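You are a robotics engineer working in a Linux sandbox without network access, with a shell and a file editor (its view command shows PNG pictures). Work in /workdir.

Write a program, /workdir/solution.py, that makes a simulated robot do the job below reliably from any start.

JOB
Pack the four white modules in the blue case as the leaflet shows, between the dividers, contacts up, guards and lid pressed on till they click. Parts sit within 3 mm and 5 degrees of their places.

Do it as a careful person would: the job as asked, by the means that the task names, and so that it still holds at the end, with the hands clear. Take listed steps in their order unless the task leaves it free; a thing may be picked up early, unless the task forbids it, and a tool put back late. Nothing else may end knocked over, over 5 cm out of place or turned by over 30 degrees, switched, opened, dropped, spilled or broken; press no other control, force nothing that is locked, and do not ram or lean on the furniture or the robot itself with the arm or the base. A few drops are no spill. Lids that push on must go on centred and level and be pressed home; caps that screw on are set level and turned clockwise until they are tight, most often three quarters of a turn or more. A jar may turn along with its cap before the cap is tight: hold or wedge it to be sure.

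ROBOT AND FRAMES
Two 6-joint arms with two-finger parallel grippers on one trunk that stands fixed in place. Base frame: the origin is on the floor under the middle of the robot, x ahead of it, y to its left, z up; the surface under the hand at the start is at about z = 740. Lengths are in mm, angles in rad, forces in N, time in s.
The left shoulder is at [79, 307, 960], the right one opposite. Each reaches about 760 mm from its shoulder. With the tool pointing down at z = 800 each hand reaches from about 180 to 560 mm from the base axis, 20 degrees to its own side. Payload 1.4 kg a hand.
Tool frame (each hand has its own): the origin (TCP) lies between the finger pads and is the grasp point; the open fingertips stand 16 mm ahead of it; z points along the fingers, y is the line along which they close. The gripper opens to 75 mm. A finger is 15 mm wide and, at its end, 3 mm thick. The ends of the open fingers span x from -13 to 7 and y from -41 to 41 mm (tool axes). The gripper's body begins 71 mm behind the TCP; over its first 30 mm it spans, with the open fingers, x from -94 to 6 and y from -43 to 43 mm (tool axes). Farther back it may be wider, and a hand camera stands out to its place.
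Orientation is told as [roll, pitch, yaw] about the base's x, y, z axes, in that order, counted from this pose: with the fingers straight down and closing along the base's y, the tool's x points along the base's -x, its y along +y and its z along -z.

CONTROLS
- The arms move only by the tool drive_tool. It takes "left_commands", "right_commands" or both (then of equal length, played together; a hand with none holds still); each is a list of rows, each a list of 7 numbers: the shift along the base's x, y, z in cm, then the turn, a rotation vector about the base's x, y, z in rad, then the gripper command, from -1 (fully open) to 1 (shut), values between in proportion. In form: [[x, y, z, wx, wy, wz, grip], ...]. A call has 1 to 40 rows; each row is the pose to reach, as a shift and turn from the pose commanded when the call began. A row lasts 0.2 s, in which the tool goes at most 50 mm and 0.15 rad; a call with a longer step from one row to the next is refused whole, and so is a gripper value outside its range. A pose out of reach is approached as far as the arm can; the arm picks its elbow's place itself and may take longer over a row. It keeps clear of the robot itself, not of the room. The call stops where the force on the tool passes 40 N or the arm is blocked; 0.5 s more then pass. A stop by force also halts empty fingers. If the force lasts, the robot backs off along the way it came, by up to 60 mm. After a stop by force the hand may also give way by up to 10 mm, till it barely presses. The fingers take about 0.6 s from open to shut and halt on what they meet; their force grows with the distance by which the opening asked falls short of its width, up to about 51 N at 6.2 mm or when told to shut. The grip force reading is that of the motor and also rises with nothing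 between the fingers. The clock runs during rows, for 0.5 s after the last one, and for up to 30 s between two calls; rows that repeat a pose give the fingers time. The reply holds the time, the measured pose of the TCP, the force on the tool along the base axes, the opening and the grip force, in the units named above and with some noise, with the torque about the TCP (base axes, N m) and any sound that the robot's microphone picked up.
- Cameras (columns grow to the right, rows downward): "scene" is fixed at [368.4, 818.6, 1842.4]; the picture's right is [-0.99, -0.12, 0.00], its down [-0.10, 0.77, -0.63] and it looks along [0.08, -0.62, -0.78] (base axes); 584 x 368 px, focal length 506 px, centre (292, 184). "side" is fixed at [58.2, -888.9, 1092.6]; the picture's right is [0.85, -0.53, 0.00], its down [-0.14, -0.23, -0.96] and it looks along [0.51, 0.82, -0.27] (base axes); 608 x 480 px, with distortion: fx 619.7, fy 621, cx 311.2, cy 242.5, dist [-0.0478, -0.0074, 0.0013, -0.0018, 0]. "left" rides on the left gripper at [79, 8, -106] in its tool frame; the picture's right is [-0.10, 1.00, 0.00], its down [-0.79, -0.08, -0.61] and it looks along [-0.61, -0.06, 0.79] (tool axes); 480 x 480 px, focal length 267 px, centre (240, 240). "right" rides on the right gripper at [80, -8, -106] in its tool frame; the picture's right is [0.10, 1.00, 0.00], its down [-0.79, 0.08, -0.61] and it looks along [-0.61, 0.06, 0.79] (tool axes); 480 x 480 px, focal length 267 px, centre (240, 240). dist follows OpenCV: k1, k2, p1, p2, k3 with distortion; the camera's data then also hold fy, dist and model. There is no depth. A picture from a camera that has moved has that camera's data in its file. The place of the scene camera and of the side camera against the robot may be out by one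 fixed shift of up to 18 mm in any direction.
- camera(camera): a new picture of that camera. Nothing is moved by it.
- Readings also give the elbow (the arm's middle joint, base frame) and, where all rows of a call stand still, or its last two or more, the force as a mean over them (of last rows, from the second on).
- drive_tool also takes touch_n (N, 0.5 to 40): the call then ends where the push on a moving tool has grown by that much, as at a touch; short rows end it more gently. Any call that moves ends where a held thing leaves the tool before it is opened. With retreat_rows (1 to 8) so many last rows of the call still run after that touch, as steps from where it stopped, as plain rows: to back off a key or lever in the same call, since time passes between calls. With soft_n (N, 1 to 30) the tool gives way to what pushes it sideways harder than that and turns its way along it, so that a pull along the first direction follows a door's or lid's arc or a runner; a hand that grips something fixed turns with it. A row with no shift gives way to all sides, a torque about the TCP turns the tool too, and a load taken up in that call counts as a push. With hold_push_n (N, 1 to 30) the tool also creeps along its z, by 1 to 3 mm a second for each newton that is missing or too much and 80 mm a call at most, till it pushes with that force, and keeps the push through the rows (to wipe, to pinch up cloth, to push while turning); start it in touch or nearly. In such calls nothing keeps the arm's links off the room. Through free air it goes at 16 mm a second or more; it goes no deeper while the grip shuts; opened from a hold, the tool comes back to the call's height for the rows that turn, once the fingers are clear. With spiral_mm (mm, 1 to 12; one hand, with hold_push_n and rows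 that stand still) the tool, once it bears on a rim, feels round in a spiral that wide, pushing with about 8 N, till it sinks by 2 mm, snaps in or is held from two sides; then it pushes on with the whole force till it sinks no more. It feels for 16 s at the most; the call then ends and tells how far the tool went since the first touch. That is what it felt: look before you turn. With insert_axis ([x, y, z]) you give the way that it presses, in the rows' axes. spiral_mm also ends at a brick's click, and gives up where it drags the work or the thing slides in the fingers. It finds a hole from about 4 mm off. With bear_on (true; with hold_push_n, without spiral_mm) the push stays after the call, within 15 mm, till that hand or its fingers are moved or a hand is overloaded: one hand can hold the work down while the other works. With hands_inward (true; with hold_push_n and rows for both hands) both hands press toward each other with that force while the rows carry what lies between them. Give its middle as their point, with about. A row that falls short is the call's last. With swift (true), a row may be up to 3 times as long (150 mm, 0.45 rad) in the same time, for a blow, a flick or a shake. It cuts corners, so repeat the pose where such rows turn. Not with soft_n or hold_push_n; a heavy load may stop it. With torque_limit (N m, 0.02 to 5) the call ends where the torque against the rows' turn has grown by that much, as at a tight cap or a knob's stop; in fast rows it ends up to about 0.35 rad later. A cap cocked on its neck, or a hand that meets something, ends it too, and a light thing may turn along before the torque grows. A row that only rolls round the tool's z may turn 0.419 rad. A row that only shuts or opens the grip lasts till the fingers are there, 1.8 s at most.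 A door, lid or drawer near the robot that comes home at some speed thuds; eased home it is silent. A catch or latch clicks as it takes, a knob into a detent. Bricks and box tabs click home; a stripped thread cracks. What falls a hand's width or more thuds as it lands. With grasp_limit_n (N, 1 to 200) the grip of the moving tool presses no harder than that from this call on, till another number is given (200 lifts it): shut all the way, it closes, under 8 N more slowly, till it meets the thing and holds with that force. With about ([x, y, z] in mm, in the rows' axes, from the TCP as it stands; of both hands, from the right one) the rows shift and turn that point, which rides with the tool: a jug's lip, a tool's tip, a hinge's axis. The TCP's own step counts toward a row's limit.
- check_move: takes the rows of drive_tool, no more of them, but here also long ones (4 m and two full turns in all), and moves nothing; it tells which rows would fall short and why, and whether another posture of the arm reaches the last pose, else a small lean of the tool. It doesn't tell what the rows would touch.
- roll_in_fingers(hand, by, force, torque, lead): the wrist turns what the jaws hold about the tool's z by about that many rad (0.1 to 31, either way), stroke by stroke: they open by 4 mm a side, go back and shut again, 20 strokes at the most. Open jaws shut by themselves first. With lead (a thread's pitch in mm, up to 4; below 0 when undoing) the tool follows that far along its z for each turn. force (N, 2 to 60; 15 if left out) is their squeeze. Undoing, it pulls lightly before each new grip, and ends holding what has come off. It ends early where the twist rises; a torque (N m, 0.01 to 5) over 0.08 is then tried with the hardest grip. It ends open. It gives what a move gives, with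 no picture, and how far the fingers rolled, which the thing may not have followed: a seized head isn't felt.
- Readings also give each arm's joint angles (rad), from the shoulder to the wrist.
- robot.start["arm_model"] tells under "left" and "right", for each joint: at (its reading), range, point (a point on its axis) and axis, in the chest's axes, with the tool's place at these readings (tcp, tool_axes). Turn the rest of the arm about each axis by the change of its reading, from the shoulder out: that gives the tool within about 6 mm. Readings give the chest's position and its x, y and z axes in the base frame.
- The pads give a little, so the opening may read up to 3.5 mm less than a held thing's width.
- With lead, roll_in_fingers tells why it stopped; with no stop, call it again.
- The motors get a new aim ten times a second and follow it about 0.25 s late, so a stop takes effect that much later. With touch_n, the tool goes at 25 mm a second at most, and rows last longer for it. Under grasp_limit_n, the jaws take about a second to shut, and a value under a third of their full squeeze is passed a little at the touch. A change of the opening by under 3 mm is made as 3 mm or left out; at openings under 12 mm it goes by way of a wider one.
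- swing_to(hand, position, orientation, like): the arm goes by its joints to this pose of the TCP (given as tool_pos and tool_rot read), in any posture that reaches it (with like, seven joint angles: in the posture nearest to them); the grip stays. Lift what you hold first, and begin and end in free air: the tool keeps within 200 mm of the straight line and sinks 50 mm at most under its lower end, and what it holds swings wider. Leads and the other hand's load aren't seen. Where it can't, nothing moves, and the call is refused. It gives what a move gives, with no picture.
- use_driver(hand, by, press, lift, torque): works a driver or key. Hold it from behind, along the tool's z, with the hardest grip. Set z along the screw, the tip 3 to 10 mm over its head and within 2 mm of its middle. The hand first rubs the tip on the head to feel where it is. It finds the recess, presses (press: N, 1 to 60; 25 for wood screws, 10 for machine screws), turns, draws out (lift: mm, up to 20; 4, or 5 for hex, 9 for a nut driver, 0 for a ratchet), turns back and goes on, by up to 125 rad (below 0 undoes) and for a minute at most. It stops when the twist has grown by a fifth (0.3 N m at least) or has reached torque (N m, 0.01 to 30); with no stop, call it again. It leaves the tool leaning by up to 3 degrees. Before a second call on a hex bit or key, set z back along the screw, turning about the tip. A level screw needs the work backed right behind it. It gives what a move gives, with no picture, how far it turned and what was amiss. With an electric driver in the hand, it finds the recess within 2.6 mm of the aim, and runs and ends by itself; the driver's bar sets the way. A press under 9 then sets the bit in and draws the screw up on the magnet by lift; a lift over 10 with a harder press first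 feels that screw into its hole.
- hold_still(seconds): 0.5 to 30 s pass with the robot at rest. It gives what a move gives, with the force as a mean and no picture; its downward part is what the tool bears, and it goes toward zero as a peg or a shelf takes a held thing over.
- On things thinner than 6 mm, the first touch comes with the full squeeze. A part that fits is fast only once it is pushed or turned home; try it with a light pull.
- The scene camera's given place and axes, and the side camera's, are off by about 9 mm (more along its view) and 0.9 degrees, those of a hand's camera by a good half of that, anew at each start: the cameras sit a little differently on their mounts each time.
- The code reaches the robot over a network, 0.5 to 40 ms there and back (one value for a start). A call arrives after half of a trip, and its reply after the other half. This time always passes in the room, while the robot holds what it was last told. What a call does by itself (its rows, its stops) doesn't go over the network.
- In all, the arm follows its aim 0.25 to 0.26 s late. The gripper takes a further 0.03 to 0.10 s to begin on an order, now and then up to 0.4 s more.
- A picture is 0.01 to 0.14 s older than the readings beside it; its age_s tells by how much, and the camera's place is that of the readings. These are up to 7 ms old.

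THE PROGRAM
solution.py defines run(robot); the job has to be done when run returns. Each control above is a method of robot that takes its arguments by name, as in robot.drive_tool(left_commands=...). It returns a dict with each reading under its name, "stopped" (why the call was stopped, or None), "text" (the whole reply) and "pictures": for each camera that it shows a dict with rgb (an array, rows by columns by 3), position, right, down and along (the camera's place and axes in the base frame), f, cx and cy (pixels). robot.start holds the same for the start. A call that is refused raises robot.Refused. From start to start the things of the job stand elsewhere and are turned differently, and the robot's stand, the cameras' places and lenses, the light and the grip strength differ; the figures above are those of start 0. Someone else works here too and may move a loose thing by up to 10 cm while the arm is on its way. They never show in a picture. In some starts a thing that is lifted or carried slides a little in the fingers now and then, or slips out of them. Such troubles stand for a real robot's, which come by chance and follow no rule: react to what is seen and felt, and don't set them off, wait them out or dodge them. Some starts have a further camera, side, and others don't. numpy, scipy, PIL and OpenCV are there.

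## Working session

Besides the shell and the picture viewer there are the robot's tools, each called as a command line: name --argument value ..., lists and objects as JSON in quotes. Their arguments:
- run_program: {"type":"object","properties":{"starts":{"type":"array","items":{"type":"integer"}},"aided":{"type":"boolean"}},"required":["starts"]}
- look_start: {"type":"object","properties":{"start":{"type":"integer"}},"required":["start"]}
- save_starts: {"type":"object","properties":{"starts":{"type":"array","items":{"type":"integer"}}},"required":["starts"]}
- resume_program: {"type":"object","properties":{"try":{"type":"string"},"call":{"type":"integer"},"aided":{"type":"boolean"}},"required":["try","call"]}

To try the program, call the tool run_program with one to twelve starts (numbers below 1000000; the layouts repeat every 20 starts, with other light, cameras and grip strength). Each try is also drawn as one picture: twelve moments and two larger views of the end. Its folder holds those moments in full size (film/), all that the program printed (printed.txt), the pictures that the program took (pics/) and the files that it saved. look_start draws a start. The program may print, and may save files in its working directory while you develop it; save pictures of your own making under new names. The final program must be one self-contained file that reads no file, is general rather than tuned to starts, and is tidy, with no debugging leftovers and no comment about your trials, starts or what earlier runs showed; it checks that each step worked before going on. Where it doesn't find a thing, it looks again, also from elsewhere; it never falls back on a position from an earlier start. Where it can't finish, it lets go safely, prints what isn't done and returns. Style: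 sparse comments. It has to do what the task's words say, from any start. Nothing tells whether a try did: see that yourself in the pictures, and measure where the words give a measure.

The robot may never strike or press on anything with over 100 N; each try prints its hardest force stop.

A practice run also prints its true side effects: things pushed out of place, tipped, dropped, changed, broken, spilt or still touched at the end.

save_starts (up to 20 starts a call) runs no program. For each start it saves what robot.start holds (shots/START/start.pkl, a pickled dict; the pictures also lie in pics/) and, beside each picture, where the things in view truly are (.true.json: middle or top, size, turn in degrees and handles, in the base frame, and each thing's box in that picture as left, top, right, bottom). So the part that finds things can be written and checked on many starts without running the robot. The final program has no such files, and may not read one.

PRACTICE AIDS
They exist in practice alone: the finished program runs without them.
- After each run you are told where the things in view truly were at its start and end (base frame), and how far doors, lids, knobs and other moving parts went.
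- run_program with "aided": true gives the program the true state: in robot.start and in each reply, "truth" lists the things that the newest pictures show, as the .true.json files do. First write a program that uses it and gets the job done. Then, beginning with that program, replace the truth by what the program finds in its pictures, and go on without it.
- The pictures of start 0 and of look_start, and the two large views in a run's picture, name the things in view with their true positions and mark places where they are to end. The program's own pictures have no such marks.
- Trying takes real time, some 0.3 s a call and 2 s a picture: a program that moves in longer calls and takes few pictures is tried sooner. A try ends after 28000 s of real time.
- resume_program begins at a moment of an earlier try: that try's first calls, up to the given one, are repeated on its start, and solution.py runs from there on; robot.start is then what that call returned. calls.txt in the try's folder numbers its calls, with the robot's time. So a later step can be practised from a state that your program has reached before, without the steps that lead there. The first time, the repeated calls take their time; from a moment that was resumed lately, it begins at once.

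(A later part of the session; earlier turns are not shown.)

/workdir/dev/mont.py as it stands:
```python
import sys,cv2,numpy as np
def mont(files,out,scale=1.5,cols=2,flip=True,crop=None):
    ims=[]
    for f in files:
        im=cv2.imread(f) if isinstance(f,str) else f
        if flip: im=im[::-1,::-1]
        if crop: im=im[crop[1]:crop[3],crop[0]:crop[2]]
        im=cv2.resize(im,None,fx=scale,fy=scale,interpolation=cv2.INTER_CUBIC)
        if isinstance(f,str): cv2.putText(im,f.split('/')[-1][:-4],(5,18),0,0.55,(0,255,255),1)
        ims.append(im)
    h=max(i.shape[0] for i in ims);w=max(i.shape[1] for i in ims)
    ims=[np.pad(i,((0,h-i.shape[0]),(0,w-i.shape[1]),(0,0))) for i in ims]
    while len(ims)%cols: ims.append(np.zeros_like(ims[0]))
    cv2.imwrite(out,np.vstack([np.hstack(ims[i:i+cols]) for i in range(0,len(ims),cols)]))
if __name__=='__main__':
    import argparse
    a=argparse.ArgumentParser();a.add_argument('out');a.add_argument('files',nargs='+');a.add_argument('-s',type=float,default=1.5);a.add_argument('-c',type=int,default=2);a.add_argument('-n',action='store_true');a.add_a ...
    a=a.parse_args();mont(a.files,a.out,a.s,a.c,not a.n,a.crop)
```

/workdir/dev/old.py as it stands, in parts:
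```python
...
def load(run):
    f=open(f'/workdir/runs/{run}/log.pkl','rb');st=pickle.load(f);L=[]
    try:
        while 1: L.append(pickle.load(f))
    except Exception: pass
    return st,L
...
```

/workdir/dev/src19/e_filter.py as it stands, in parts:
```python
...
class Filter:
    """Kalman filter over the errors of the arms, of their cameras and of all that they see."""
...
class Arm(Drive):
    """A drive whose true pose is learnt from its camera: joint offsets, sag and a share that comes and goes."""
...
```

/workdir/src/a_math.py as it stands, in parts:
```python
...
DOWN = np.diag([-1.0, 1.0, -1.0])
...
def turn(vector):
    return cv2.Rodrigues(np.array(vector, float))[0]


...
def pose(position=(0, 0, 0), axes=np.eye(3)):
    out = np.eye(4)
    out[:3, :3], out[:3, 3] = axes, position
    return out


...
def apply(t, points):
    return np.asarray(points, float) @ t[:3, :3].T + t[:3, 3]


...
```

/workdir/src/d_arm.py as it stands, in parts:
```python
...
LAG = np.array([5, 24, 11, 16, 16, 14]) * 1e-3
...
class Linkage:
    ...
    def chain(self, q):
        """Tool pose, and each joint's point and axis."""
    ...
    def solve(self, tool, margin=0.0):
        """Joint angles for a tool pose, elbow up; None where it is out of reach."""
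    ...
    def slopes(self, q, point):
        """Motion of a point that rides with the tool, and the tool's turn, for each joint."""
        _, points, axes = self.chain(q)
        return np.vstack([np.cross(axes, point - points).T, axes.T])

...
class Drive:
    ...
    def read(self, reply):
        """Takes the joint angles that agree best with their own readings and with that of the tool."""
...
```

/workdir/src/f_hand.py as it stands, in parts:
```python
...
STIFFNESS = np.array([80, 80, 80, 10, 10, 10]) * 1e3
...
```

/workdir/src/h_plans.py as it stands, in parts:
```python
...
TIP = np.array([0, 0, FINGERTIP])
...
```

```bash
cd /workdir; cat > dev/fr.py <<'E'
# implied tip force (outward, up) from joint deflection during draws
exec(open('/workdir/dev/lib.py').read());exec(open('/workdir/dev/old.py').read())
for run in sys.argv[1:]:
    st,L=load(run);calls={int(l.split()[0]) for l in open(f'/workdir/runs/{run}/notes.txt') if ' bear ' in l}
    class R: start=st
    F=Filter();H={s:Arm(R,s,F) for s in('left','right')};C={};print(run)
    for c,(n,k,e) in enumerate(L,1):
        if n=='camera': continue
        side=k.get('hand') or list(k)[0].split('_')[0];h=H[side];q=h.q;p=h.pose[:3,3]
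        if n=='swing_to': C[side]=pose(k['position'],Rotation.from_euler('xyz',k['orientation']).as_matrix()@DOWN)
        else: o=C[side];r=k[side+'_commands'][-1];C[side]=pose(o[:3,3]+10*np.array(r[:3]),turn(r[3:6])@o[:3,:3])
        for x in H.values(): x.read(e)
        if c in calls:
            cmd=h.linkage.solve(C[side],-.45)
            if cmd is None: print(c,'unreach');continue
            d=cmd-q;S=h.linkage.slopes(q,apply(h.linkage.chain(q)[0],TIP));a=-q[0];rad=np.array([np.cos(a),np.sin(a),0])
            A=np.c_[rad@S[:3],S[2]][1:4];t=(np.sign(d)*np.maximum(abs(d)-LAG,0)*STIFFNESS)[1:4];w=1/np.array([300,250,50])
            f=np.linalg.lstsq(A*w[:,None],t*w,rcond=None)[0]
            print(c,'d',(d*1e3).round(),'Fr,Fz',f,'moved',h.pose[:3,3]-p,'dq',((h.q-q)*1e3).round()[1:4],e[side+'_gripper_width'],e[side+'_finger_force'])
E
python3 dev/fr.py 021_start16 021_start58 021_start40 | sed 's/  */ /g;s/\[ /[/g;s/\.\([] ]\)/\1/g' | cut -c1-120 | head -48
```

```text
021_start16
33 d [-4 -51 -59 -11 7 9] Fr,Fz [-0.6 7 ] moved [1.2 0.2 1.2] dq [2 -9 3] 2.9 25.4
34 d [-5 -57 -57 -44 9 14] Fr,Fz [0.4 6.9] moved [0.4 0.1 0.3] dq [2 -4 2] 2.9 26.0
35 d [-1 -53 -44 21 0 1] Fr,Fz [-0.9 6.2] moved [-1.5 0.2 -0.2] dq [-5 9 -2] 2.9 25.7
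36 d [-5 -55 -60 -13 0 7] Fr,Fz [-0.7 7.6] moved [1 -0.1 0.6] dq [3 -8 4] 2.9 25.6
37 d [-6 -62 -58 -47 3 13] Fr,Fz [0.4 7.5] moved [0.6 0.4 0.3] dq [1 -4 1] 2.9 25.6
38 d [-3 -57 -46 18 -6 1] Fr,Fz [-0.8 6.8] moved [-1 0.1 0.1] dq [-3 5 2] 2.9 25.0
39 d [-6 -62 -58 -19 -6 7] Fr,Fz [-0.7 8.3] moved [0.8 0.3 0.6] dq [4 -9 4] 2.9 25.4
40 d [-8 -69 -55 -54 -5 13] Fr,Fz [0.6 8.1] moved [-0.2 0.3 0 ] dq [-3 5 -4] 2.9 24.9
41 d [-5 -60 -51 15 -13 1] Fr,Fz [-0.8 7.5] moved [-0.3 0 0.1] dq [1 -2 5] 2.6 24.8
56 d [-5 -49 -63 -8 4 7] Fr,Fz [-0.6 7.1] moved [0.9 0.5 1.6] dq [0 -7 4] 3.1 11.9
57 d [-6 -53 -65 -39 7 12] Fr,Fz [0.2 7.2] moved [0.8 0.1 0.7] dq [2 -5 2] 3.1 11.6
58 d [-3 -49 -53 27 -5 -1] Fr,Fz [-1.1 6.6] moved [-1.1 0.5 0.3] dq [-0 -2 7] 2.9 12.1
59 d [-7 -57 -58 -14 -6 7] Fr,Fz [-0.7 7.7] moved [0.7 -0 0.8] dq [1 -4 1] 2.9 11.5
60 d [-8 -61 -61 -45 -3 13] Fr,Fz [0.4 7.7] moved [23.3 -2.4 29.9] dq [-32 -40 -35] 2.9 10.2
86 d [-4 -47 -73 -2 5 10] Fr,Fz [-1.7 7.4] moved [1.5 -0.2 2.1] dq [9 -27 16] 6.2 37.3
87 d [-3 -59 -57 -41 8 13] Fr,Fz [-0.9 7.1] moved [0.5 0.1 0.3] dq [3 -7 3] 6.0 38.1
88 d [-0 -57 -43 19 -4 1] Fr,Fz [-1.8 6.4] moved [-1 0.5 -0.3] dq [-3 5 1] 6.0 38.1
89 d [-4 -61 -55 -19 -4 8] Fr,Fz [-1.8 7.6] moved [0.1 0.2 0.4] dq [-1 1 -2] 6.0 36.8
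90 d [-5 -63 -61 -47 -2 12] Fr,Fz [-0.7 7.7] moved [0.8 0.2 0.6] dq [2 -4 2] 6.0 37.2
91 d [-2 -59 -51 16 -11 -1] Fr,Fz [-1.9 7.1] moved [-0.5 0.1 0.1] dq [4 -9 9] 6.5 10.7
92 d [-4 -71 -50 -29 -10 8] Fr,Fz [-1.6 8.2] moved [0.7 0.2 0.5] dq [2 -5 1] 6.5 10.4
93 d [-6 -76 -51 -60 -8 13] Fr,Fz [-0.4 8.1] moved [0.3 0.2 0.3] dq [1 -3 2] 6.5 11.1
94 d [-3 -71 -40 1 -17 0] Fr,Fz [-2.1 7.7] moved [-1.6 0.1 -0.1] dq [-8 15 -5] 6.2 9.8
110 d [-3 -53 -66 -4 5 10] Fr,Fz [-1.9 7.6] moved [1.6 -0.3 2.4] dq [4 -15 7] 7.0 11.0
111 d [-2 -61 -63 -34 10 15] Fr,Fz [-1.4 7.9] moved [0.2 0.4 0.5] dq [-0 -2 2] 7.0 11.0
112 d [-0 -55 -54 28 -4 3] Fr,Fz [-2.4 7.2] moved [-0.7 0.1 -0.2] dq [-0 -0 3] 6.7 10.7
113 d [-4 -63 -60 -12 -3 11] Fr,Fz [-2.2 8.3] moved [0.6 0.3 0.6] dq [3 -8 5] 6.7 10.3
114 d [-5 -69 -58 -45 -1 15] Fr,Fz [-1.1 8.2] moved [0.2 0.5 0.9] dq [1 -7 6] 6.7 9.9
115 d [-2 -65 -46 14 -11 4] Fr,Fz [-2.1 7.5] moved [-1.3 0.2 -0.5] dq [-4 9 -2] 6.7 10.2
116 d [-4 -69 -60 -23 -9 11] Fr,Fz [-2.1 8.9] moved [0.5 -0.1 0.5] dq [-2 2 -4] 6.7 9.2
117 d [-6 -70 -68 -48 -7 16] Fr,Fz [-1.1 9.1] moved [0.9 -0.1 1.1] dq [3 -9 6] 6.7 9.1
118 d [-3 -68 -54 12 -14 5] Fr,Fz [-2.3 8.5] moved [-0.8 0.1 -0.2] dq [-0 0 3] 6.5 8.9
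021_start58
37 d [-3 -41 -62 -3 4 10] Fr,Fz [-0.4 6.1] moved [1.1 0.4 5.8] dq [5 -33 30] 3.0 5.9
38 d [-2 -52 -51 -45 6 18] Fr,Fz [0.7 5.9] moved [0.4 0.4 7.8] dq [-8 -17 22] 3.0 6.2
39 d [-2 -45 -60 -38 4 18] Fr,Fz [0.4 6 ] moved [19.2 -2.8 21.9] dq [-16 -44 -29] 2.9 4.7
64 d [-2 -42 -51 -2 6 11] Fr,Fz [-1.2 5.1] moved [0.9 0.2 3.2] dq [4 -20 16] 5.3 6.0
65 d [-2 -49 -45 -38 5 16] Fr,Fz [-0.5 5.1] moved [1 -0.1 7 ] dq [1 -28 26] 5.3 6.0
021_start40
35 d [-4 -18 -72 2 4 6] Fr,Fz [-0.1 4.8] moved [0.6 0.1 3.6] dq [-2 -13 11] 2.4 24.8
36 d [-5 -17 -77 -17 5 9] Fr,Fz [-0.1 5.2] moved [17.6 -2 17.7] dq [2 -61 -16] 2.4 25.6
62 d [-5 -31 -76 -11 8 8] Fr,Fz [-1.2 5.7] moved [1 0.9 12.8] dq [-1 -51 49] 3.9 9.2
63 d [-3 -10 -76 -9 8 8] Fr,Fz [-1 4.9] moved [14.3 -1.2 18.3] dq [3 -59 -11] 2.9 4.1
```

```bash
cd /workdir; ls; wc -l src/*.py; ls dev; ls runs 2>/dev/null | tail -20
```

```text
dev
pics
runs
shots
solution.py
src
start0
view
   75 src/a_math.py
   98 src/b_shapes.py
  260 src/c_vision.py
  175 src/d_arm.py
  147 src/e_filter.py
  177 src/f_hand.py
  131 src/g_world.py
  132 src/h_plans.py
  400 src/i_job.py
 1595 total
an1.py
an2.py
an3.py
base0.py
base1.py
build.py
cal_case.pkl
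cal_guard.pkl
cal_lid.pkl
cal_module.pkl
cal_rack.pkl
calib.py
cmd.py
data.py
ed.py
fake.py
fr.py
geo.py
jl.py
kd.pkl
kin.py
layouts.py
lib.py
mont.py
n.sh
old.py
plot.py
rec.py
replay.py
s.sh
sh.py
shapes0.py
src17
src19
st.py
t1.py
t10.py
t11.py
t12.py
t13.py
t14.py
t15.py
t2.py
t3.py
t4.py
t5.py
t6.py
t7.py
t8.py
t9.py
tx.py
vis0.py
x1.py
x2.py
x3.py
zoom.py
019_start47
019_start49
019_start51
019_start52
019_start53
019_start55
019_start57
019_start58
020_start1
020_start16
020_start19
020_start34
020_start40
020_start45
020_start58
020_start8
021_start16
021_start19
021_start40
021_start58
```

```bash
cd /workdir; cat src/i_job.py
```

```text
LOOKOUTS = [((270, 170, 970), 0, 0.05), ((350, 170, 1030), 0, 0.4), ((340, 500, 1030), 0.2, 0.4),
            ((260, 500, 970), 0.15, 0.05)]
CLICKING = GUARD, LID


class Handling(World):
    """Finding, taking and moving things on the bench."""

    def look_out(self, hand, lookout, shift=(0, 0, 0)):
        position, yaw, lean = lookout
        side = np.sign(hand.linkage.base[1])
        hand.go(tool_pose(np.add(position, shift) * (1, side, 1), side * yaw, lean))
        view = self.snap(hand)
        self.find_ends(view)
        return view

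    def calibrate(self):
        for hand in self.hands:
            hand.anchor()
        for hand in self.hands:
            views = [View(self.robot.start['pictures'][hand.side], np.eye(4))]
            for lookout in LOOKOUTS[::-1] * 2:
                views.append(self.look_out(hand, lookout))
                if len(views) > 2 and self.find_fingers(hand, views):
                    break
            else:
                raise Mishap(f'the {hand.side} camera does not show its fingers')

    def missing(self):
        return [thing for thing in self.things if thing.parent is None and not (thing.known and thing.sightings > 1)]

    def survey(self):
        """Looks round, from other places each time, till everything has been seen twice."""
        def detour(option):
            hand, ((x, y, _), _, lean) = option
            middle = (x + 50 + 300 * lean, y * np.sign(hand.linkage.base[1]))
            return min(norm(thing.pose[:2, 3] - middle) for thing in self.missing()) + 300 * bool(hand.held)

        for shift in ((0, 0, 0), (40, 50, -30), (20, -50, 20), (70, 0, -60)):
            options = list(itertools.product(self.hands, LOOKOUTS))
            while options and self.missing():
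                hand, lookout = options.pop(options.index(min(options, key=detour)))
                view = self.look_out(hand, lookout, shift)
                self.study(view)
                if lookout is LOOKOUTS[0] and self.front is None:
                    self.find_front(view)
        if self.missing():
            raise Lost(f'a {self.missing()[0].shape.name} cannot be found')

    def look(self, hands, roots):
        """Verdicts on these things and what they hold; one camera that finds a thing is enough."""
        verdicts = {}
        for view in [self.snap(hand) for hand in hands][::-1]:
            for thing, verdict in self.measure(view, roots).items():
                verdicts[thing] = verdicts.get(thing) if verdict is None else verdict or bool(verdicts.get(thing))
        return verdicts

    def landmarks(self, thing):
        others = [other for other in self.known([thing.root]) if other.parent is None]
        return [thing.root, *sorted(others, key=lambda other: norm(other.pose[:3, 3] - thing.pose[:3, 3]))[:2]]

    def hover(self, hand, thing, grasp, height):
        """Goes over a grasp and checks that the thing is still there."""
        hand.make_room([hand.reach(thing.pose @ grasp)])
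        hand.go(thing.pose @ grasp, height)
        if not self.look([hand], self.landmarks(thing))[thing]:
            thing.root.known = False
            hand.rise(70)
            self.study(self.snap(hand), [thing.root.shape])
            raise Mishap(f'the {thing.shape.name} is not where it was')

    def pick(self, plan):
        hand, thing, hold = plan.hand, plan.thing, HOLDS[plan.thing.shape]
        hand.grip = 1 - (hold.width + 24) / 37.5
        for height in (35, 14):
            self.hover(hand, thing, plan.grasp, hold.depth + height)
        aim, source, rest = thing.pose @ plan.grasp, thing.parent, thing.local
        hand.go(hand.on_arc(aim, 3))
        hand.align(aim, TIP, 0.8)
        hand.sink(apply(aim, TIP)[2], TIP)
        note('pick error', untwist(inv(aim) @ hand.pose))
        hand.relax()
        hand.close(8 if source is self.rack else hold.force)
        offset = untwist(inv(hand.pose) @ thing.pose @ plan.grip) * (1, 0, 1, 0, 1, 0)
        thing.put(hand, twist(offset) @ inv(plan.grip), SLID)
        hand.held, hand.clicks = thing, 0
        if not hand.holds() or source is self.rack and not hand.draw_out():
            note('width', hand.width)
            self.release(hand, source, rest, SEATED if source else 2 * SHIFTED)
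            raise Mishap(f'the {thing.shape.name} did not come with the fingers')
        if source is self.rack:
            hand.relax()
            hand.close(hold.force)

    def release(self, hand, parent, local, spread):
        thing, hand.held = hand.held, None
        thing.put(parent, local, spread)
        hand.relax()
        hand.open_to(HOLDS[thing.shape].width + 16)
        hand.rise(HOLDS[thing.shape].depth + 25)

    def release_on_bench(self, hand):
        t = hand.held.pose
        self.release(hand, None, flat_pose(*t[:2, 3], yaw_of(t)), 2 * SHIFTED)

    def put_down(self, hand, goal):
        thing = hand.held
        hand.go(goal @ inv(thing.local), 20)
        self.look([hand], self.landmarks(thing))
        hand.go(goal @ inv(thing.local), 4)
        hand.sink(TABLE - 3, thing.local[:3, 3], force=2)
        self.release_on_bench(hand)
        self.look([hand], self.landmarks(thing))

    def set_aside(self, thing, route=None):
        plan = plan_carry(self, [thing], free_spots(self, thing, route), TILTING)
        if plan is None:
            raise Mishap(f'there is no way to set a {thing.shape.name} aside')
        note('ASIDE', thing, plan.hand.side, thing.pose[:2, 3], plan.goal[:2, 3], turn_vector(plan.grasp[:3, :3] @ DOWN))
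        self.pick(plan)
        self.put_down(plan.hand, plan.goal)

    def drag(self, plan):
        hand, route = plan.hand, plan.goal
        start = inv(flat_pose(*route[0])) @ hand.pose
        path = [hand.solve(flat_pose(*place) @ start) for place in route[1:]]
        path = [q for q in path if q is not None]
        hand.make_room(path)
        hand.follow(path, free=False)

    def fetch_case(self):
        """Slides the case to where both arms reach it, its long side toward the robot."""
        case, nearest = self.case, max(self.front + 66, 345)
        goals = [(x, y, np.pi / 2 + yaw, max(x - nearest, 20 * (nearest - x)) / 100 + (y * (x - 300) / 3500) ** 2 + abs(yaw))
                 for x in nearest + np.array([-16, -8, 0, 20]) if x > self.front + 60
                 for y in (-45, -25, -5, 15, 35) for yaw in (0, -0.15, 0.15)]
        walls = [((x, y, 39), yaw) for x in (0, 35, -35, 70, -70) for y in (51.9, -51.9) for yaw in (0, np.pi)]
        walls += [((x, y, 39), yaw) for y in (0, 33, -33) for x in (101.7, -101.7) for yaw in (np.pi / 2, -np.pi / 2)]
        grips = [grip_pose(tip, yaw, lean) for lean in (0, 0.2, -0.2, 0.4) for tip, yaw in walls]
        for _ in range(12):
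            if (max(nearest - 26, self.front + 54) < case.pose[0, 3] < nearest + 35 and abs(case.pose[1, 3] + 5) < 55
                    and abs(wrap(yaw_of(case.pose) - np.pi / 2, np.pi)) < 0.25):
                return
            plan, blockers = plan_slide(self, case, goals, grips, 27)
            note('SLIDE', plan.hand.side, plan.goal[[0, 7, -1]], blockers)
            if blockers:
                self.set_aside(blockers[0], plan.goal)
                continue
            self.pick(plan)
            self.drag(plan)
            self.release_on_bench(plan.hand)
            plan.hand.rise(50)
            self.study(self.snap(plan.hand), [CASE])
            self.survey()
        raise Mishap('the case cannot be brought within reach')

    def fetch_lid(self):
        """Draws the lid closer by its handle."""
        lid, far = self.lid, np.sign(self.lid.pose[0, 1])
        way = lid.pose[:2, 1] * far
        places = [lid.pose[:2, 3] - pull * way + (0, y) for pull in np.arange(30, 260, 15) for y in (0, -25, 25)]
        goals = [(*p, yaw_of(lid.pose), abs(min(norm(p - h.linkage.base[:2]) for h in self.hands) - 440) / 50)
                 for p in places]
        grips = [grip_pose((0, far * (22 + 18 * np.tan(lean)), 46), far * np.pi / 2, lean)
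                 for lean in (0.3, 0.45, 0.6, 0.7, 0.8, 0.9)]
        plan, _ = plan_slide(self, lid, goals, grips, 36)
        hand = plan.hand
        note('RAKE', plan.goal[[0, 7, -1]], turn_vector(plan.grasp[:3, :3] @ DOWN))
        hand.grip = 1 - 36 / 37.5
        self.hover(hand, lid, plan.grasp, 40)
        aim = lid.pose @ plan.grasp
        hand.go(aim, 4)
        hand.sink(apply(aim, TIP)[2], TIP)
        self.drag(plan)
        hand.go(pose(np.r_[12 * way, 6]) @ hand.pose, free=False)
        hand.rise(60)
        lid.put(None, pose(np.r_[12 * way, 0]) @ flat_pose(*plan.goal[-1]), 3 * SHIFTED)
        self.study(self.snap(hand), [LID])
        self.survey()


class Fitting:
    """A held part and its seat; lead is an allowance along the part for what it will drift."""

    def __init__(self, hand, parent, local):
        self.hand, self.thing, self.parent, self.local, self.lead = hand, hand.held, parent, local, 0.0

    @property
    def seat(self):
        return self.parent.pose @ self.local

    @property
    def foot(self):
        return self.thing.local[:3, 3]

    def aim(self, height):
        return self.seat @ pose((self.lead, 0, height)) @ inv(self.thing.local)

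    def error(self):
        return untwist(inv(self.seat) @ self.thing.pose) * [1, 1, 1, 1e3, 1e3, 1e3]

    def height(self):
        return apply(inv(self.seat) @ self.thing.pose, self.thing.shape.box[::2])[:, 2].max()

    def clicked(self):
        return self.thing.shape in CLICKING and self.hand.clicks > 0


class Job(Handling):
    """The packing itself."""

    def post_watcher(self, hand, tools):
        """Brings the other hand's camera to where it sees the case beside the working hand."""
        watcher, target = hand.other, apply(self.case.pose, (0, 0, 55))
        balls = np.vstack([hand.balls(q) for q in [hand.q, *map(hand.solve, tools)] if q is not None])
        x, y, z = apply(inv(watcher.camera.pose), target)
        if gap(watcher.balls(watcher.q), balls) < 10 or abs(y / z + 0.38) > 0.12 or abs(x / z) > 0.25:
            q = plan_watch(watcher, target, balls)
            note('watch', q)
            watcher.travel(watcher.home if q is None else q)

    def inspect(self, hand, jolt=0.2):
        """Both cameras measure the held thing against the case."""
        thing = hand.held
        thing.loosen(jolt * SLID)
        self.case.loosen(0.5 * jolt * SHIFTED)
        verdicts = self.look([hand, hand.other], [self.case, thing])
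        if not verdicts[self.case]:
            self.case.known = False
            raise Mishap('the case is not where it was')
        if not verdicts[thing] or not hand.holds():
            raise Mishap(f'the {thing.shape.name} is not seen in the fingers')

    def enter(self, fitting, entry, free):
        """Lines the part up just over an opening and lowers it in."""
        hand = fitting.hand
        for _ in range(4):
            hand.go(hand.on_arc(fitting.aim(entry), 6), free=free)
            hand.align(fitting.aim(entry), fitting.foot, 1.0, clear=3)
            for _ in range(3):
                self.inspect(hand)
                before = hand.held.pose
                note('near', fitting.error())
                hand.align(fitting.aim(entry), fitting.foot, 0.5, clear=2)
                if norm(hand.held.pose[:2, 3] - before[:2, 3]) < 1.5:
                    break
            hand.sink(fitting.seat[2, 3] + entry + 2.5, fitting.foot)
            hand.align(fitting.aim(entry), fitting.foot, 0.5, clear=0)
            note('aligned', fitting.error())
            hand.sink(fitting.seat[2, 3] + entry - 6, fitting.foot)
            self.inspect(hand, 1)
            note('in', fitting.height() < entry - 2, fitting.error())
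            if fitting.height() < entry - 2:
                return
        raise Mishap(f'the {hand.held.shape.name} does not go in')

    def press(self, fitting):
        """Pushes harder and harder till the part is home."""
        hand, shape = fitting.hand, fitting.thing.shape
        for force in (5, 10, 15, 20, 24, 28) if shape in CLICKING else (5, 10, 15):
            if force > 20:
                hand.close(max(HOLDS[shape].force, 40))
            hand.push(force, apply(fitting.thing.local, (0, 0, shape.height)))
            note('push', force, fitting.error(), hand.reply[hand.side + '_force'])
            if hand.clicks if shape in CLICKING else fitting.height() < 1:
                return True
        hand.relax()
        self.inspect(hand, 2)
        note('pressed', fitting.error())
        return shape not in CLICKING and fitting.error()[2] < 5

    def insert(self, fitting):
        hand, shape = fitting.hand, fitting.thing.shape
        entries = HOLDS[shape].entries
        hand.go(fitting.aim(entries[0]), 22)
        self.post_watcher(hand, [fitting.aim(0)])
        self.inspect(hand, 1)
        note('hover', fitting.error())
        if shape is GUARD:
            # Nothing guides a guard along its module, and it drifts on the shoulder's arc.
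            fitting.lead = apply(inv(fitting.seat) @ hand.on_arc(fitting.aim(0), 3), fitting.foot)[0]
        for _ in range(3):
            for entry in entries:
                self.enter(fitting, entry, free=entry == entries[0])
            lead, fitting.lead = fitting.lead, 0
            hand.feed(fitting.aim(0), 0, fitting.foot, [(0, 0, -force) for force in (0, 3, 6, 10)])
            note('down', lead, fitting.error())
            offset = fitting.error()[0] * (shape is GUARD)
            if fitting.clicked() or abs(offset) < 1.9 and self.press(fitting):
                return
            fitting.lead = lead - 0.6 * offset
            hand.relax()
            hand.rise(entries[0] + 5)
        raise Mishap(f'the {shape.name} does not go home')

    def seat(self, fitting):
        hand, thing = fitting.hand, fitting.thing
        if not fitting.clicked():
            self.insert(fitting)
        note('pushed', hand.clicks, fitting.error())
        self.release(hand, fitting.parent, fitting.local, SEATED)
        for rise in (40, 0):
            self.case.loosen(SHIFTED)
            verdict = self.look([hand, hand.other], [self.case])[thing]
            note('seated', verdict, fitting.error())
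            if verdict:
                return
            thing.loosen(SEATED)
            hand.rise(rise)
        self.lose(thing)
        raise Mishap(f'the {thing.shape.name} does not sit in its place')

    def pack(self, shape, parent, place):
        hand = next((hand for hand in self.hands if hand.held), None)
        if hand is None:
            things = [thing for thing in self.known() if thing.shape is shape and thing.parent in (None, self.rack)]
            for _ in range(4):
                plan = plan_carry(self, things, [parent.pose @ place @ half for half in HALVES], HOLDS[shape].slants)
                if plan:
                    break
                self.fetch_case()
                self.fetch_lid() if shape is LID else self.set_aside(things[0])
            else:
                raise Mishap(f'no hand can take a {shape.name} to its place')
            note('PACK', shape.name, plan.hand.side, plan.thing.pose[:3, 3], turn_vector(plan.grasp[:3, :3] @ DOWN))
            self.pick(plan)
            hand = plan.hand
        thing = hand.held
        ways = [(hand.solve(parent.pose @ place @ half @ inv(thing.local)), place @ half) for half in HALVES]
        ways = [(abs(q[5]), local) for q, local in ways if q is not None]
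        if not ways:
            raise Mishap(f'the {shape.name} cannot be brought to its place')
        self.seat(Fitting(hand, parent, min(ways, key=lambda way: way[0])[1]))
        return thing

    def regain(self, thorough):
        """Frees the arms after a mishap and finds what has gone astray."""
        for hand in sorted(self.hands, key=lambda hand: hand.adrift):
            if hand.held and not hand.holds():
                note('DROPPED', hand.held, hand.held.pose[:3, 3])
                self.lose(hand.held)
                hand.held = None
            elif hand.held is self.case:
                self.release_on_bench(hand)
            fast = hand.held and hand.held.shape in CLICKING and hand.clicks
            if hand.adrift and not fast:
                hand.rise(25)
                hand.anchor()
            if thorough and not hand.held:
                hand.travel(hand.home)
        self.survey()

    def attempt(self, step, *details):
        for count in range(7):
            try:
                self.regain(thorough=count > 1)
                return step(*details)
            except Mishap as mishap:
                note('MISHAP', mishap)
                if count == 6 or isinstance(mishap, Lost):
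                    raise

    def let_go(self, hand):
        """Sets down what a hand still holds, and clears it away."""
        if hand.held is self.case or hand.held and hand.clicks:
            self.release_on_bench(hand)
        elif hand.held:
            spots = [spot for spot in free_spots(self, hand.held) if approach(hand, spot @ inv(hand.held.local), 20)]
            if spots:
                self.put_down(hand, spots[0])
            else:
                hand.sink(TABLE, hand.held.local[:3, 3])
                self.release_on_bench(hand)
        hand.travel(hand.home)

    def work(self):
        stages = [(LONG, pose((0, y, 4.5))) for y in (14.4, -14.4)] + [(CROSS, flat_pose(0, 0, np.pi / 2, 4.5))]
        stages += [(MODULE, pose((x, y, 3))) for x in (49.5, -49.5) for y in (33.2, -33.2)]
        stages += [(GUARD, pose((0, 0, 52.7)))] * 4 + [(LID, pose((0, 0, 37)))]
        bare = []
        try:
            self.calibrate()
            self.attempt(self.fetch_case)
            while stages:
                shape, place = stages[0]
                thing = self.attempt(self.pack, shape, bare.pop(0) if shape is GUARD else self.case, place)
                bare += [thing] * (shape is MODULE)
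                stages.pop(0)
        except Mishap as mishap:
            left = collections.Counter(shape.name for shape, _ in stages)
            print(f'Stopped: {mishap}. Not packed:', ', '.join(f'{count} x {name}' for name, count in left.items()))
        else:
            print('The case is packed and its lid has clicked.')
        for hand in sorted(self.hands, key=lambda hand: bool(hand.held)) * 2:
            with contextlib.suppress(Mishap):
                self.let_go(hand)


def run(robot):
    Job(robot).work()
```

```bash
cd /workdir; cat src/d_arm.py src/f_hand.py
```

```text
JOINTS = [0, 1, 3, 4, 5, 6]
MASSES = np.array([1.5, 1.0, 0.5, 0.4, 0.8])
USUAL_LOAD = np.array([0, 10, 5, 0, 0, 0])
LAG = np.array([5, 24, 11, 16, 16, 14]) * 1e-3
BACKLASH = np.array([2.0, 0.5, 0.5, 1.0, 2.0, 1.2]) * 1e-3


class Linkage:
    """Geometry of one arm, set out with all joints at zero."""

    def __init__(self, start, side):
        model, hand = start['arm_model'][side], 1 if side == 'left' else -1
        self.limits = np.array(model['range'])[JOINTS] + (0.07, -0.07)
        self.limits[2, 0] = 0.5
        self.base = np.round(np.add(start['chest position'], model['point'][0]))
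        outline = np.cumsum([0, 41 + 20j, 264, 245 - 60j, 74, 0])
        self.points = self.base + np.c_[outline.imag, np.zeros(6), outline.real]
        self.axes = np.array([(0, 0, -hand), (0, 1, 0), (0, 1, 0), (0, 1, 0), (-hand, 0, 0), (0, 1, 0)], float)
        self.wrist = np.array([-44, 0, -166.3])
        self.tip = pose(self.points[5], turn((hand * np.pi / 2, 0, 0))) @ pose(-self.wrist)
        self.shoulder, self.links = self.base[2] + outline[1], np.diff(outline[1:5])

    def chain(self, q):
        """Tool pose, and each joint's point and axis."""
        t, points, axes = np.eye(4), [], []
        for point, axis, angle in zip(self.points, self.axes, q):
            points.append(apply(t, point))
            axes.append(t[:3, :3] @ axis)
            r = turn(axis * angle)
            t = t @ pose(point - r @ point, r)
        return t @ self.tip, np.array(points), np.array(axes)

    def allows(self, q, margin=0.0):
        return (q > self.limits[:, 0] + margin).all() and (q < self.limits[:, 1] - margin).all()

    def solve(self, tool, margin=0.0):
        """Joint angles for a tool pose, elbow up; None where it is out of reach."""
        wrist = apply(tool, self.wrist) - (self.base[0], self.base[1], 0)
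        heading = np.arctan2(wrist[1], wrist[0])
        axes = turn((0, 0, -heading)) @ tool[:3, :3]
        pitch = np.arctan2(axes[0, 2], axes[2, 2]) % (2 * np.pi)
        upper, fore, last = self.links
        span = wrist[2] + 1j * np.hypot(*wrist[:2]) - self.shoulder - last * np.exp(1j * pitch)
        cos = (abs(span) ** 2 - abs(upper) ** 2 - abs(fore) ** 2) / (2 * abs(upper) * abs(fore))
        if abs(cos) > 1:
            return None
        elbow = np.arccos(cos) - np.angle(fore / upper)
        shoulder = np.angle(span / (upper + fore * np.exp(1j * elbow)))
        swing = np.arccos(np.clip(axes[1, 2] * self.tip[1, 2], -1, 1))
        rest = (turn((0, pitch, 0)) @ turn(self.axes[4] * swing)).T @ axes @ self.tip[:3, :3].T
        roll = np.arctan2(rest[0, 2], rest[0, 0]) * self.axes[5, 1]
        q = np.array([heading * self.axes[0, 2], shoulder, elbow, pitch - shoulder - elbow, swing, roll])
        return q if self.allows(q, margin) else None

    def slopes(self, q, point):
        """Motion of a point that rides with the tool, and the tool's turn, for each joint."""
        _, points, axes = self.chain(q)
        return np.vstack([np.cross(axes, point - points).T, axes.T])

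    def load(self, q):
        """Torque of the arm's own weight about each joint, N m."""
        tool, points, axes = self.chain(q)
        centres = np.vstack([(points[1:3] + points[2:4]) / 2, points[3:5], apply(tool, (-30, 0, -100))])
        borne = np.triu(np.ones((6, 5)), -1) * MASSES
        levers = borne @ centres - borne.sum(1)[:, None] * points
        return 9.81e-3 * (levers[:, 0] * axes[:, 1] - levers[:, 1] * axes[:, 0])


class Drive:
    """Moves an arm by its joints, and learns how far each of them trails its command."""

    def __init__(self, robot, side):
        self.robot, self.side, self.linkage = robot, side, Linkage(robot.start, side)
        self.grip, self.slack, self.other, self.adrift, self.clicks = -1.0, np.zeros(6), None, True, 0
        self.q = np.array(robot.start[side + '_joint angles'])[JOINTS]
        self.read(robot.start)
        self.command = self.q.copy()
        self.trail = np.c_[np.zeros(6), LAG, np.zeros(6), np.zeros(6)]
        self.doubt = np.array([np.diag(np.array([0.004, 0.3 * lag, 0.001, 0.001]) ** 2) for lag in LAG])
        self.kick = np.zeros((6, 2))

    def read(self, reply):
        """Takes the joint angles that agree best with their own readings and with that of the tool."""
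        side = self.side
        q = np.array(reply[side + '_joint angles'])[JOINTS]
        tool, scale = self.linkage.chain(q)[0], np.repeat([0.12, 1e-3], 3)
        axes = Rotation.from_euler('xyz', reply[side + '_tool_rot']).as_matrix() @ DOWN
        error = np.r_[reply[side + '_tool_pos'] - tool[:3, 3], turn_vector(axes @ tool[:3, :3].T)] / scale
        slopes = self.linkage.slopes(q, tool[:3, 3]) / scale[:, None]
        q = q + np.linalg.solve(slopes.T @ slopes + np.eye(6) / 3e-4 ** 2, slopes.T @ error)
        self.slack = np.clip(self.slack - (q - self.q), -BACKLASH, BACKLASH)
        self.q, self.width = q, reply[side + '_gripper_width']

    def call(self, control, **details):
        try:
            reply = getattr(self.robot, control)(**details)
        except self.robot.Refused as refusal:
            self.adrift = True
            raise Mishap(f'a move of the {self.side} arm was refused') from refusal
        self.read(reply)
        self.other.read(reply)
        self.reply = reply
        self.clicks += len(re.findall('snap|click', ' '.join(re.findall('heard.*', reply['text']))))
        if reply['stopped'] or 'out of reach' in reply['text']:
            self.command, self.adrift = self.q.copy(), True
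            self.other.adrift |= bool(reply['stopped'])
            raise Mishap(f'the {self.side} arm did not get to its aim')

    def features(self, q, ways):
        load = self.linkage.load(q) - USUAL_LOAD
        return np.c_[np.ones(6), ways, load, ways * load * (0, 1, 1, 0, 0, 0)]

    def lead(self, q, ways):
        """Command that leaves the joints at q when they arrive moving these ways (0: at rest)."""
        return q + (self.features(q, ways) * self.trail).sum(1)

    def anchor(self):
        """Commands the present pose outright, so that the steps which follow start from a known command."""
        self.command, self.adrift = self.q.copy(), False
        tool = self.linkage.chain(self.command)[0]
        angles = Rotation.from_matrix(tool[:3, :3] @ DOWN).as_euler('xyz')
        self.call('swing_to', hand=self.side, position=tool[:3, 3].tolist(), orientation=angles.tolist(),
                  like=np.insert(self.command, 2, 0).tolist())

    def play(self, commands, grip=None, **options):
        self.grip = self.grip if grip is None else grip
        rows, pending = [(self.command, self.linkage.chain(self.command)[0])], list(commands)
        while pending:
            (before, last), tool = rows[-1], self.linkage.chain(pending[0])[0]
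            step = untwist(inv(last) @ tool)
            excess = max(norm(step[:3]) / 46, norm(step[3:]) / 0.14, np.abs(pending[0] - before).max() / 0.14)
            if excess > 1:
                pending.insert(0, before + (pending[0] - before) / np.ceil(excess))
            else:
                rows.append((pending.pop(0), tool))
        origin = rows.pop(0)[1]
        for first in range(0, len(rows), 40):
            part = [[*((t[:3, 3] - origin[:3, 3]) / 10).tolist(), *turn_vector(t[:3, :3] @ origin[:3, :3].T).tolist(),
                     float(self.grip)] for _, t in rows[first:first + 40]]
            self.command, origin = rows[first + len(part) - 1]
            self.call('drive_tool', **{self.side + '_commands': part}, **options)

    def follow(self, path, free=True):
        """Runs through joint poses; in free air the landing refines what is known of the friction."""
        path = np.array([self.q, *path])
        steps = np.diff(path, axis=0)
        ways, run, commands = np.zeros(6), np.zeros(6), []
        for k, step in enumerate(steps):
            ahead = path[min(k + 3, len(steps))] - path[k]
            now = np.where(np.abs(ahead) > 0.002, np.sign(np.where(np.abs(step) > 0.002, step, ahead)), ways)
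            if (now != ways).any():
                commands.append(self.lead(path[k], now))
            run = np.where(now == ways, run, 0) + np.abs(step)
            ways = now
            commands.append(self.lead(path[k + 1], ways))
        self.play(commands + commands[-1:])
        if free and not self.adrift:
            features = self.features(self.q, ways)
            surprise = self.command - self.lead(self.q, ways)
            self.doubt[:, 0, 0] += (0.001 * np.minimum(np.abs(steps).sum(), 1)) ** 2
            for j in np.flatnonzero((run > 0.015) & ((self.q - path[0]) * ways > 0.005) & (np.abs(surprise) < 0.04)):
                gain = self.doubt[j] @ features[j] / (features[j] @ self.doubt[j] @ features[j] + 0.002 ** 2)
                self.trail[j] += gain * surprise[j]
                self.doubt[j] -= np.outer(gain, features[j] @ self.doubt[j])

    def nudge(self, change, rest):
        """Small steps of single joints: a short pulse beyond their friction. The others keep their rest."""
        ways, before = np.sign(change), self.q
        rest = np.where(ways, self.lead(before, np.zeros(6)), rest)
        rows, sides = np.arange(6), (ways > 0).astype(int)
        friction = self.lead(before, ways) - self.lead(before, np.zeros(6))
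        self.play([rest, rest + 1.25 * friction + ways * self.kick[rows, sides] + 1.4 * change, rest + change])
        short = np.abs(change) - (self.q - before) * ways
        self.kick[rows, sides] += np.where(ways, np.clip(1.2 * short, -0.25 * LAG, 0.3 * LAG), 0)
        self.kick = np.clip(self.kick, -0.7 * LAG[:, None], 2.5 * LAG[:, None])
SAFE = TABLE + 95
LINK = 50
SHOULDER = np.eye(6)[1]
STIFFNESS = np.array([80, 80, 80, 10, 10, 10]) * 1e3
HAND_BALLS = np.array([(-44, 0, -88, 75), (-48, 0, -150, 55), (97, 0, -125, 36), (-15, 0, -35, 55), (0, 0, 0, 42)])


def tool_pose(position, yaw=0.0, lean=0.0):
    return pose(position, turn((0, 0, yaw)) @ turn((0, -lean, 0)) @ DOWN)


def gap(balls, others):
    """Least room between two sets of balls; the arms' links have to keep further apart than the rest."""
    room = norm(balls[:, None, :3] - others[:, :3], axis=2) - balls[:, None, 3] - others[:, 3]
    return (room - 75 * np.outer(balls[:, 3] == LINK, others[:, 3] == LINK)).min()


class Hand(Arm):
    """An arm's moves, with whatever it holds."""

    def __init__(self, robot, side, filter_):
        super().__init__(robot, side, filter_)
        self.held = None
        self.home = self.linkage.solve(tool_pose((250, 1.2 * self.linkage.base[1], 960)))

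    def holds(self):
        width = HOLDS[self.held.shape].width
        return max(width - 4, 0.4 * width) < self.width < width + 11

    def cargo(self):
        return apply(self.held.local, self.held.shape.box) if self.held else np.zeros((1, 3))

    def lowest(self, q):
        return apply(self.tool(q), np.vstack([hand_shape(75).corners, self.cargo()]))[:, 2].min()

    def balls(self, q):
        tool, joints, _ = self.linkage.chain(q + self.bias(q))
        links = np.vstack([np.linspace(joints[k], joints[k + 1], 5) for k in (1, 2, 3)])
        return np.vstack([np.c_[links, np.full(len(links), LINK)], np.c_[apply(tool, HAND_BALLS[:, :3]), HAND_BALLS[:, 3]],
                          np.c_[apply(tool, self.cargo()), np.full(len(self.cargo()), 10)]])

    def lever(self, q):
        """Drop of the tool for each radian of the shoulder."""
        return -self.linkage.slopes(q, self.linkage.chain(q)[0][:3, 3])[2, 1]

    def upward(self, q, height):
        """Joint poses straight up from q; where the reach ends, the shoulder alone lifts on."""
        tool, path, count = self.tool(q), [q], max(1, int(np.ceil(height / 10)))
        for k in range(1, count + 1):
            step = self.solve(above(tool, height * k / count), -0.03)
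            path.append(path[-1] - SHOULDER * height / count / self.lever(path[-1]) if step is None else step)
        return path

    def on_arc(self, tool, height):
        """The pose from which the shoulder alone lowers the tool by that height to this one."""
        q = self.reach(tool)
        return self.tool(q - SHOULDER * height / self.lever(q))

    def reach(self, tool):
        q = self.solve(tool)
        if q is None:
            raise Mishap(f'the {self.side} arm cannot reach its aim')
        return q

    def raised(self, q):
        for _ in range(2):
            q = q - SHOULDER * max(0, SAFE - self.lowest(q)) / self.lever(q)
        return q

    def route(self, goal):
        """Up, across at a safe height and down."""
        up, down = (self.upward(q, SAFE - self.lowest(q)) if self.lowest(q) < SAFE - 3 else [q] for q in (self.q, goal))
        span = down[-1] - up[-1]
        count = int(np.ceil(np.abs(span * (1, 1, 1, 0.7, 0.7, 0.7)).max() / (0.05 if self.held else 0.07))) + 1
        shares = (1 - np.cos(np.pi * np.arange(1, count + 1) / count)) / 2
        return up[1:] + [self.raised(up[-1] + share * span) for share in shares] + down[-2::-1]

    def travel(self, goal):
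        path = self.route(goal)
        self.make_room(path)
        self.follow(path)

    def make_room(self, path):
        other = self.other
        balls = other.balls(other.q)
        if np.abs(other.q - other.home).max() > 0.2 and min(gap(self.balls(q), balls) for q in path) < 10:
            other.follow(other.route(other.home))

    def go(self, tool, height=0, free=True):
        """To a tool pose or so far over it: in a line if that is near, else over everything."""
        goal = self.upward(self.reach(tool), height)[-1]
        tool = self.tool(goal)
        shift = tool[:3, 3] - self.pose[:3, 3]
        if norm(shift[:2]) > 30 or norm(turn_vector(tool[:3, :3] @ self.pose[:3, :3].T)) > 0.25:
            return self.travel(goal)
        path = np.linspace(self.q, goal, int(norm(shift) / 8) + 3)[1:]
        places = np.linspace(self.pose[:3, 3], tool[:3, 3], len(path) + 1)[1:]
        line = [self.solve(pose(place, self.tool(q)[:3, :3])) for place, q in zip(places, path)]
        self.follow([q for q in line[:-1] if q is not None] + [goal], free=free)

    def rise(self, height):
        self.follow(self.upward(self.q, height)[1:], free=False)

    def open_to(self, opening):
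        self.play([self.command] * 2, grip=float(np.clip(1 - opening / 37.5, -1, 1)))

    def close(self, force):
        for _ in range(4):
            before = self.width
            self.play([self.command] * 2, grip=1.0, grasp_limit_n=force)
            if abs(self.width - before) < 1:
                return

    def align(self, aim, point, tolerance, clear=-9.0):
        """Nudges the wrist till the shoulder's arc leads a point of the tool down to where the aim has it."""
        joints, rest = [1, 3, 4, 5], self.lead(self.q, np.zeros(6))
        for _ in range(7):
            here, lever = apply(self.pose, point), self.lever(self.q)
            slopes = self.linkage.slopes(self.q + self.bias(self.q), here)[[0, 1, 2, 5]][:, joints]
            error = np.r_[apply(aim, point) - here, turn_vector(aim[:3, :3] @ self.pose[:3, :3].T)[2]]
            change = np.zeros(6)
            change[joints] = np.linalg.solve(slopes, error)
            if change[1] * lever < clear:
                change = SHOULDER * (change[1] - (clear + 2) / lever)
            else:
                change *= np.abs(change) * (0, 0, 0, 280, 200, 100) > tolerance
            if not change.any():
                return
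            self.nudge(np.clip(change, -0.03, 0.03), rest)
            rest = self.command

    def sink(self, height, point, force=3.0):
        """Lowers a point of the tool by the shoulder alone; False if it meets more than that force."""
        command = np.where(SHOULDER, self.lead(self.q, SHOULDER) - 0.008, self.lead(self.q, np.zeros(6)))
        for _ in range(8):
            short, lever = apply(self.pose, point)[2] - height, self.lever(self.q)
            room = force * lever / STIFFNESS[1] + self.lead(self.q, SHOULDER)[1] - command[1]
            if short < 0.6 or room < 0.002:
                break
            steps = np.linspace(command, command + SHOULDER * min(max(short / lever, 0.003), room), 3)
            command = steps[-1]
            self.play(steps)
        return apply(self.pose, point)[2] - height < 1.5

    def bear(self, q, ways, force, point):
        """Goes to q, with what more it takes for a point of the tool to exert this force."""
        slopes = self.linkage.slopes(q, apply(self.linkage.chain(q)[0], point))
        command = self.lead(q, ways) + force @ slopes[:3] / STIFFNESS
        self.play([*np.linspace(self.command, command, 4)[1:], command])

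    def push(self, force, point):
        self.bear(self.q, np.array([0, 1, 1, 0, 0, 0]), np.array([0, 0, -force]), point)

    def feed(self, tool, height, point, forces, tolerance=0.8):
        """Moves straight up or down to that height over a tool pose, trying the next force wherever it sticks."""
        base, level, forces = self.solve(tool, -0.06), apply(tool, point)[2], list(forces)
        way = np.sign(level + height - apply(self.pose, point)[2])
        while base is not None:
            now = apply(self.pose, point)[2] - level
            if way * (height - now) < tolerance or not forces:
                return way * (height - now) < tolerance
            step = min(way * (height - now), 14)
            here, there = (self.upward(base, now + way * part)[-1] for part in (0, step))
            self.bear(there, np.sign(there - here) * (np.abs(there - here) > 2e-4 * step), forces[0], point)
            if way * (apply(self.pose, point)[2] - level - now) < 0.5 * step:
                forces.pop(0)
        return False

    def draw_out(self):
        """Lifts a plate from its slot, rocking it against the cant that tilted fingers give it."""
        closing = self.pose[:3, 1]
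        aside = closing * (1, 1, 0) * np.clip(10 * closing[2], -1, 1)
        rocking = [rock * aside + (0, 0, pull) for pull in (0, 0.7, 1.5) for rock in (2.5, 3.8, 1.2)]
        return self.feed(self.pose, 28, TIP, rocking, tolerance=13)

    def relax(self):
        self.play(np.linspace(self.command, self.lead(self.q, np.zeros(6)), 4)[1:])
```

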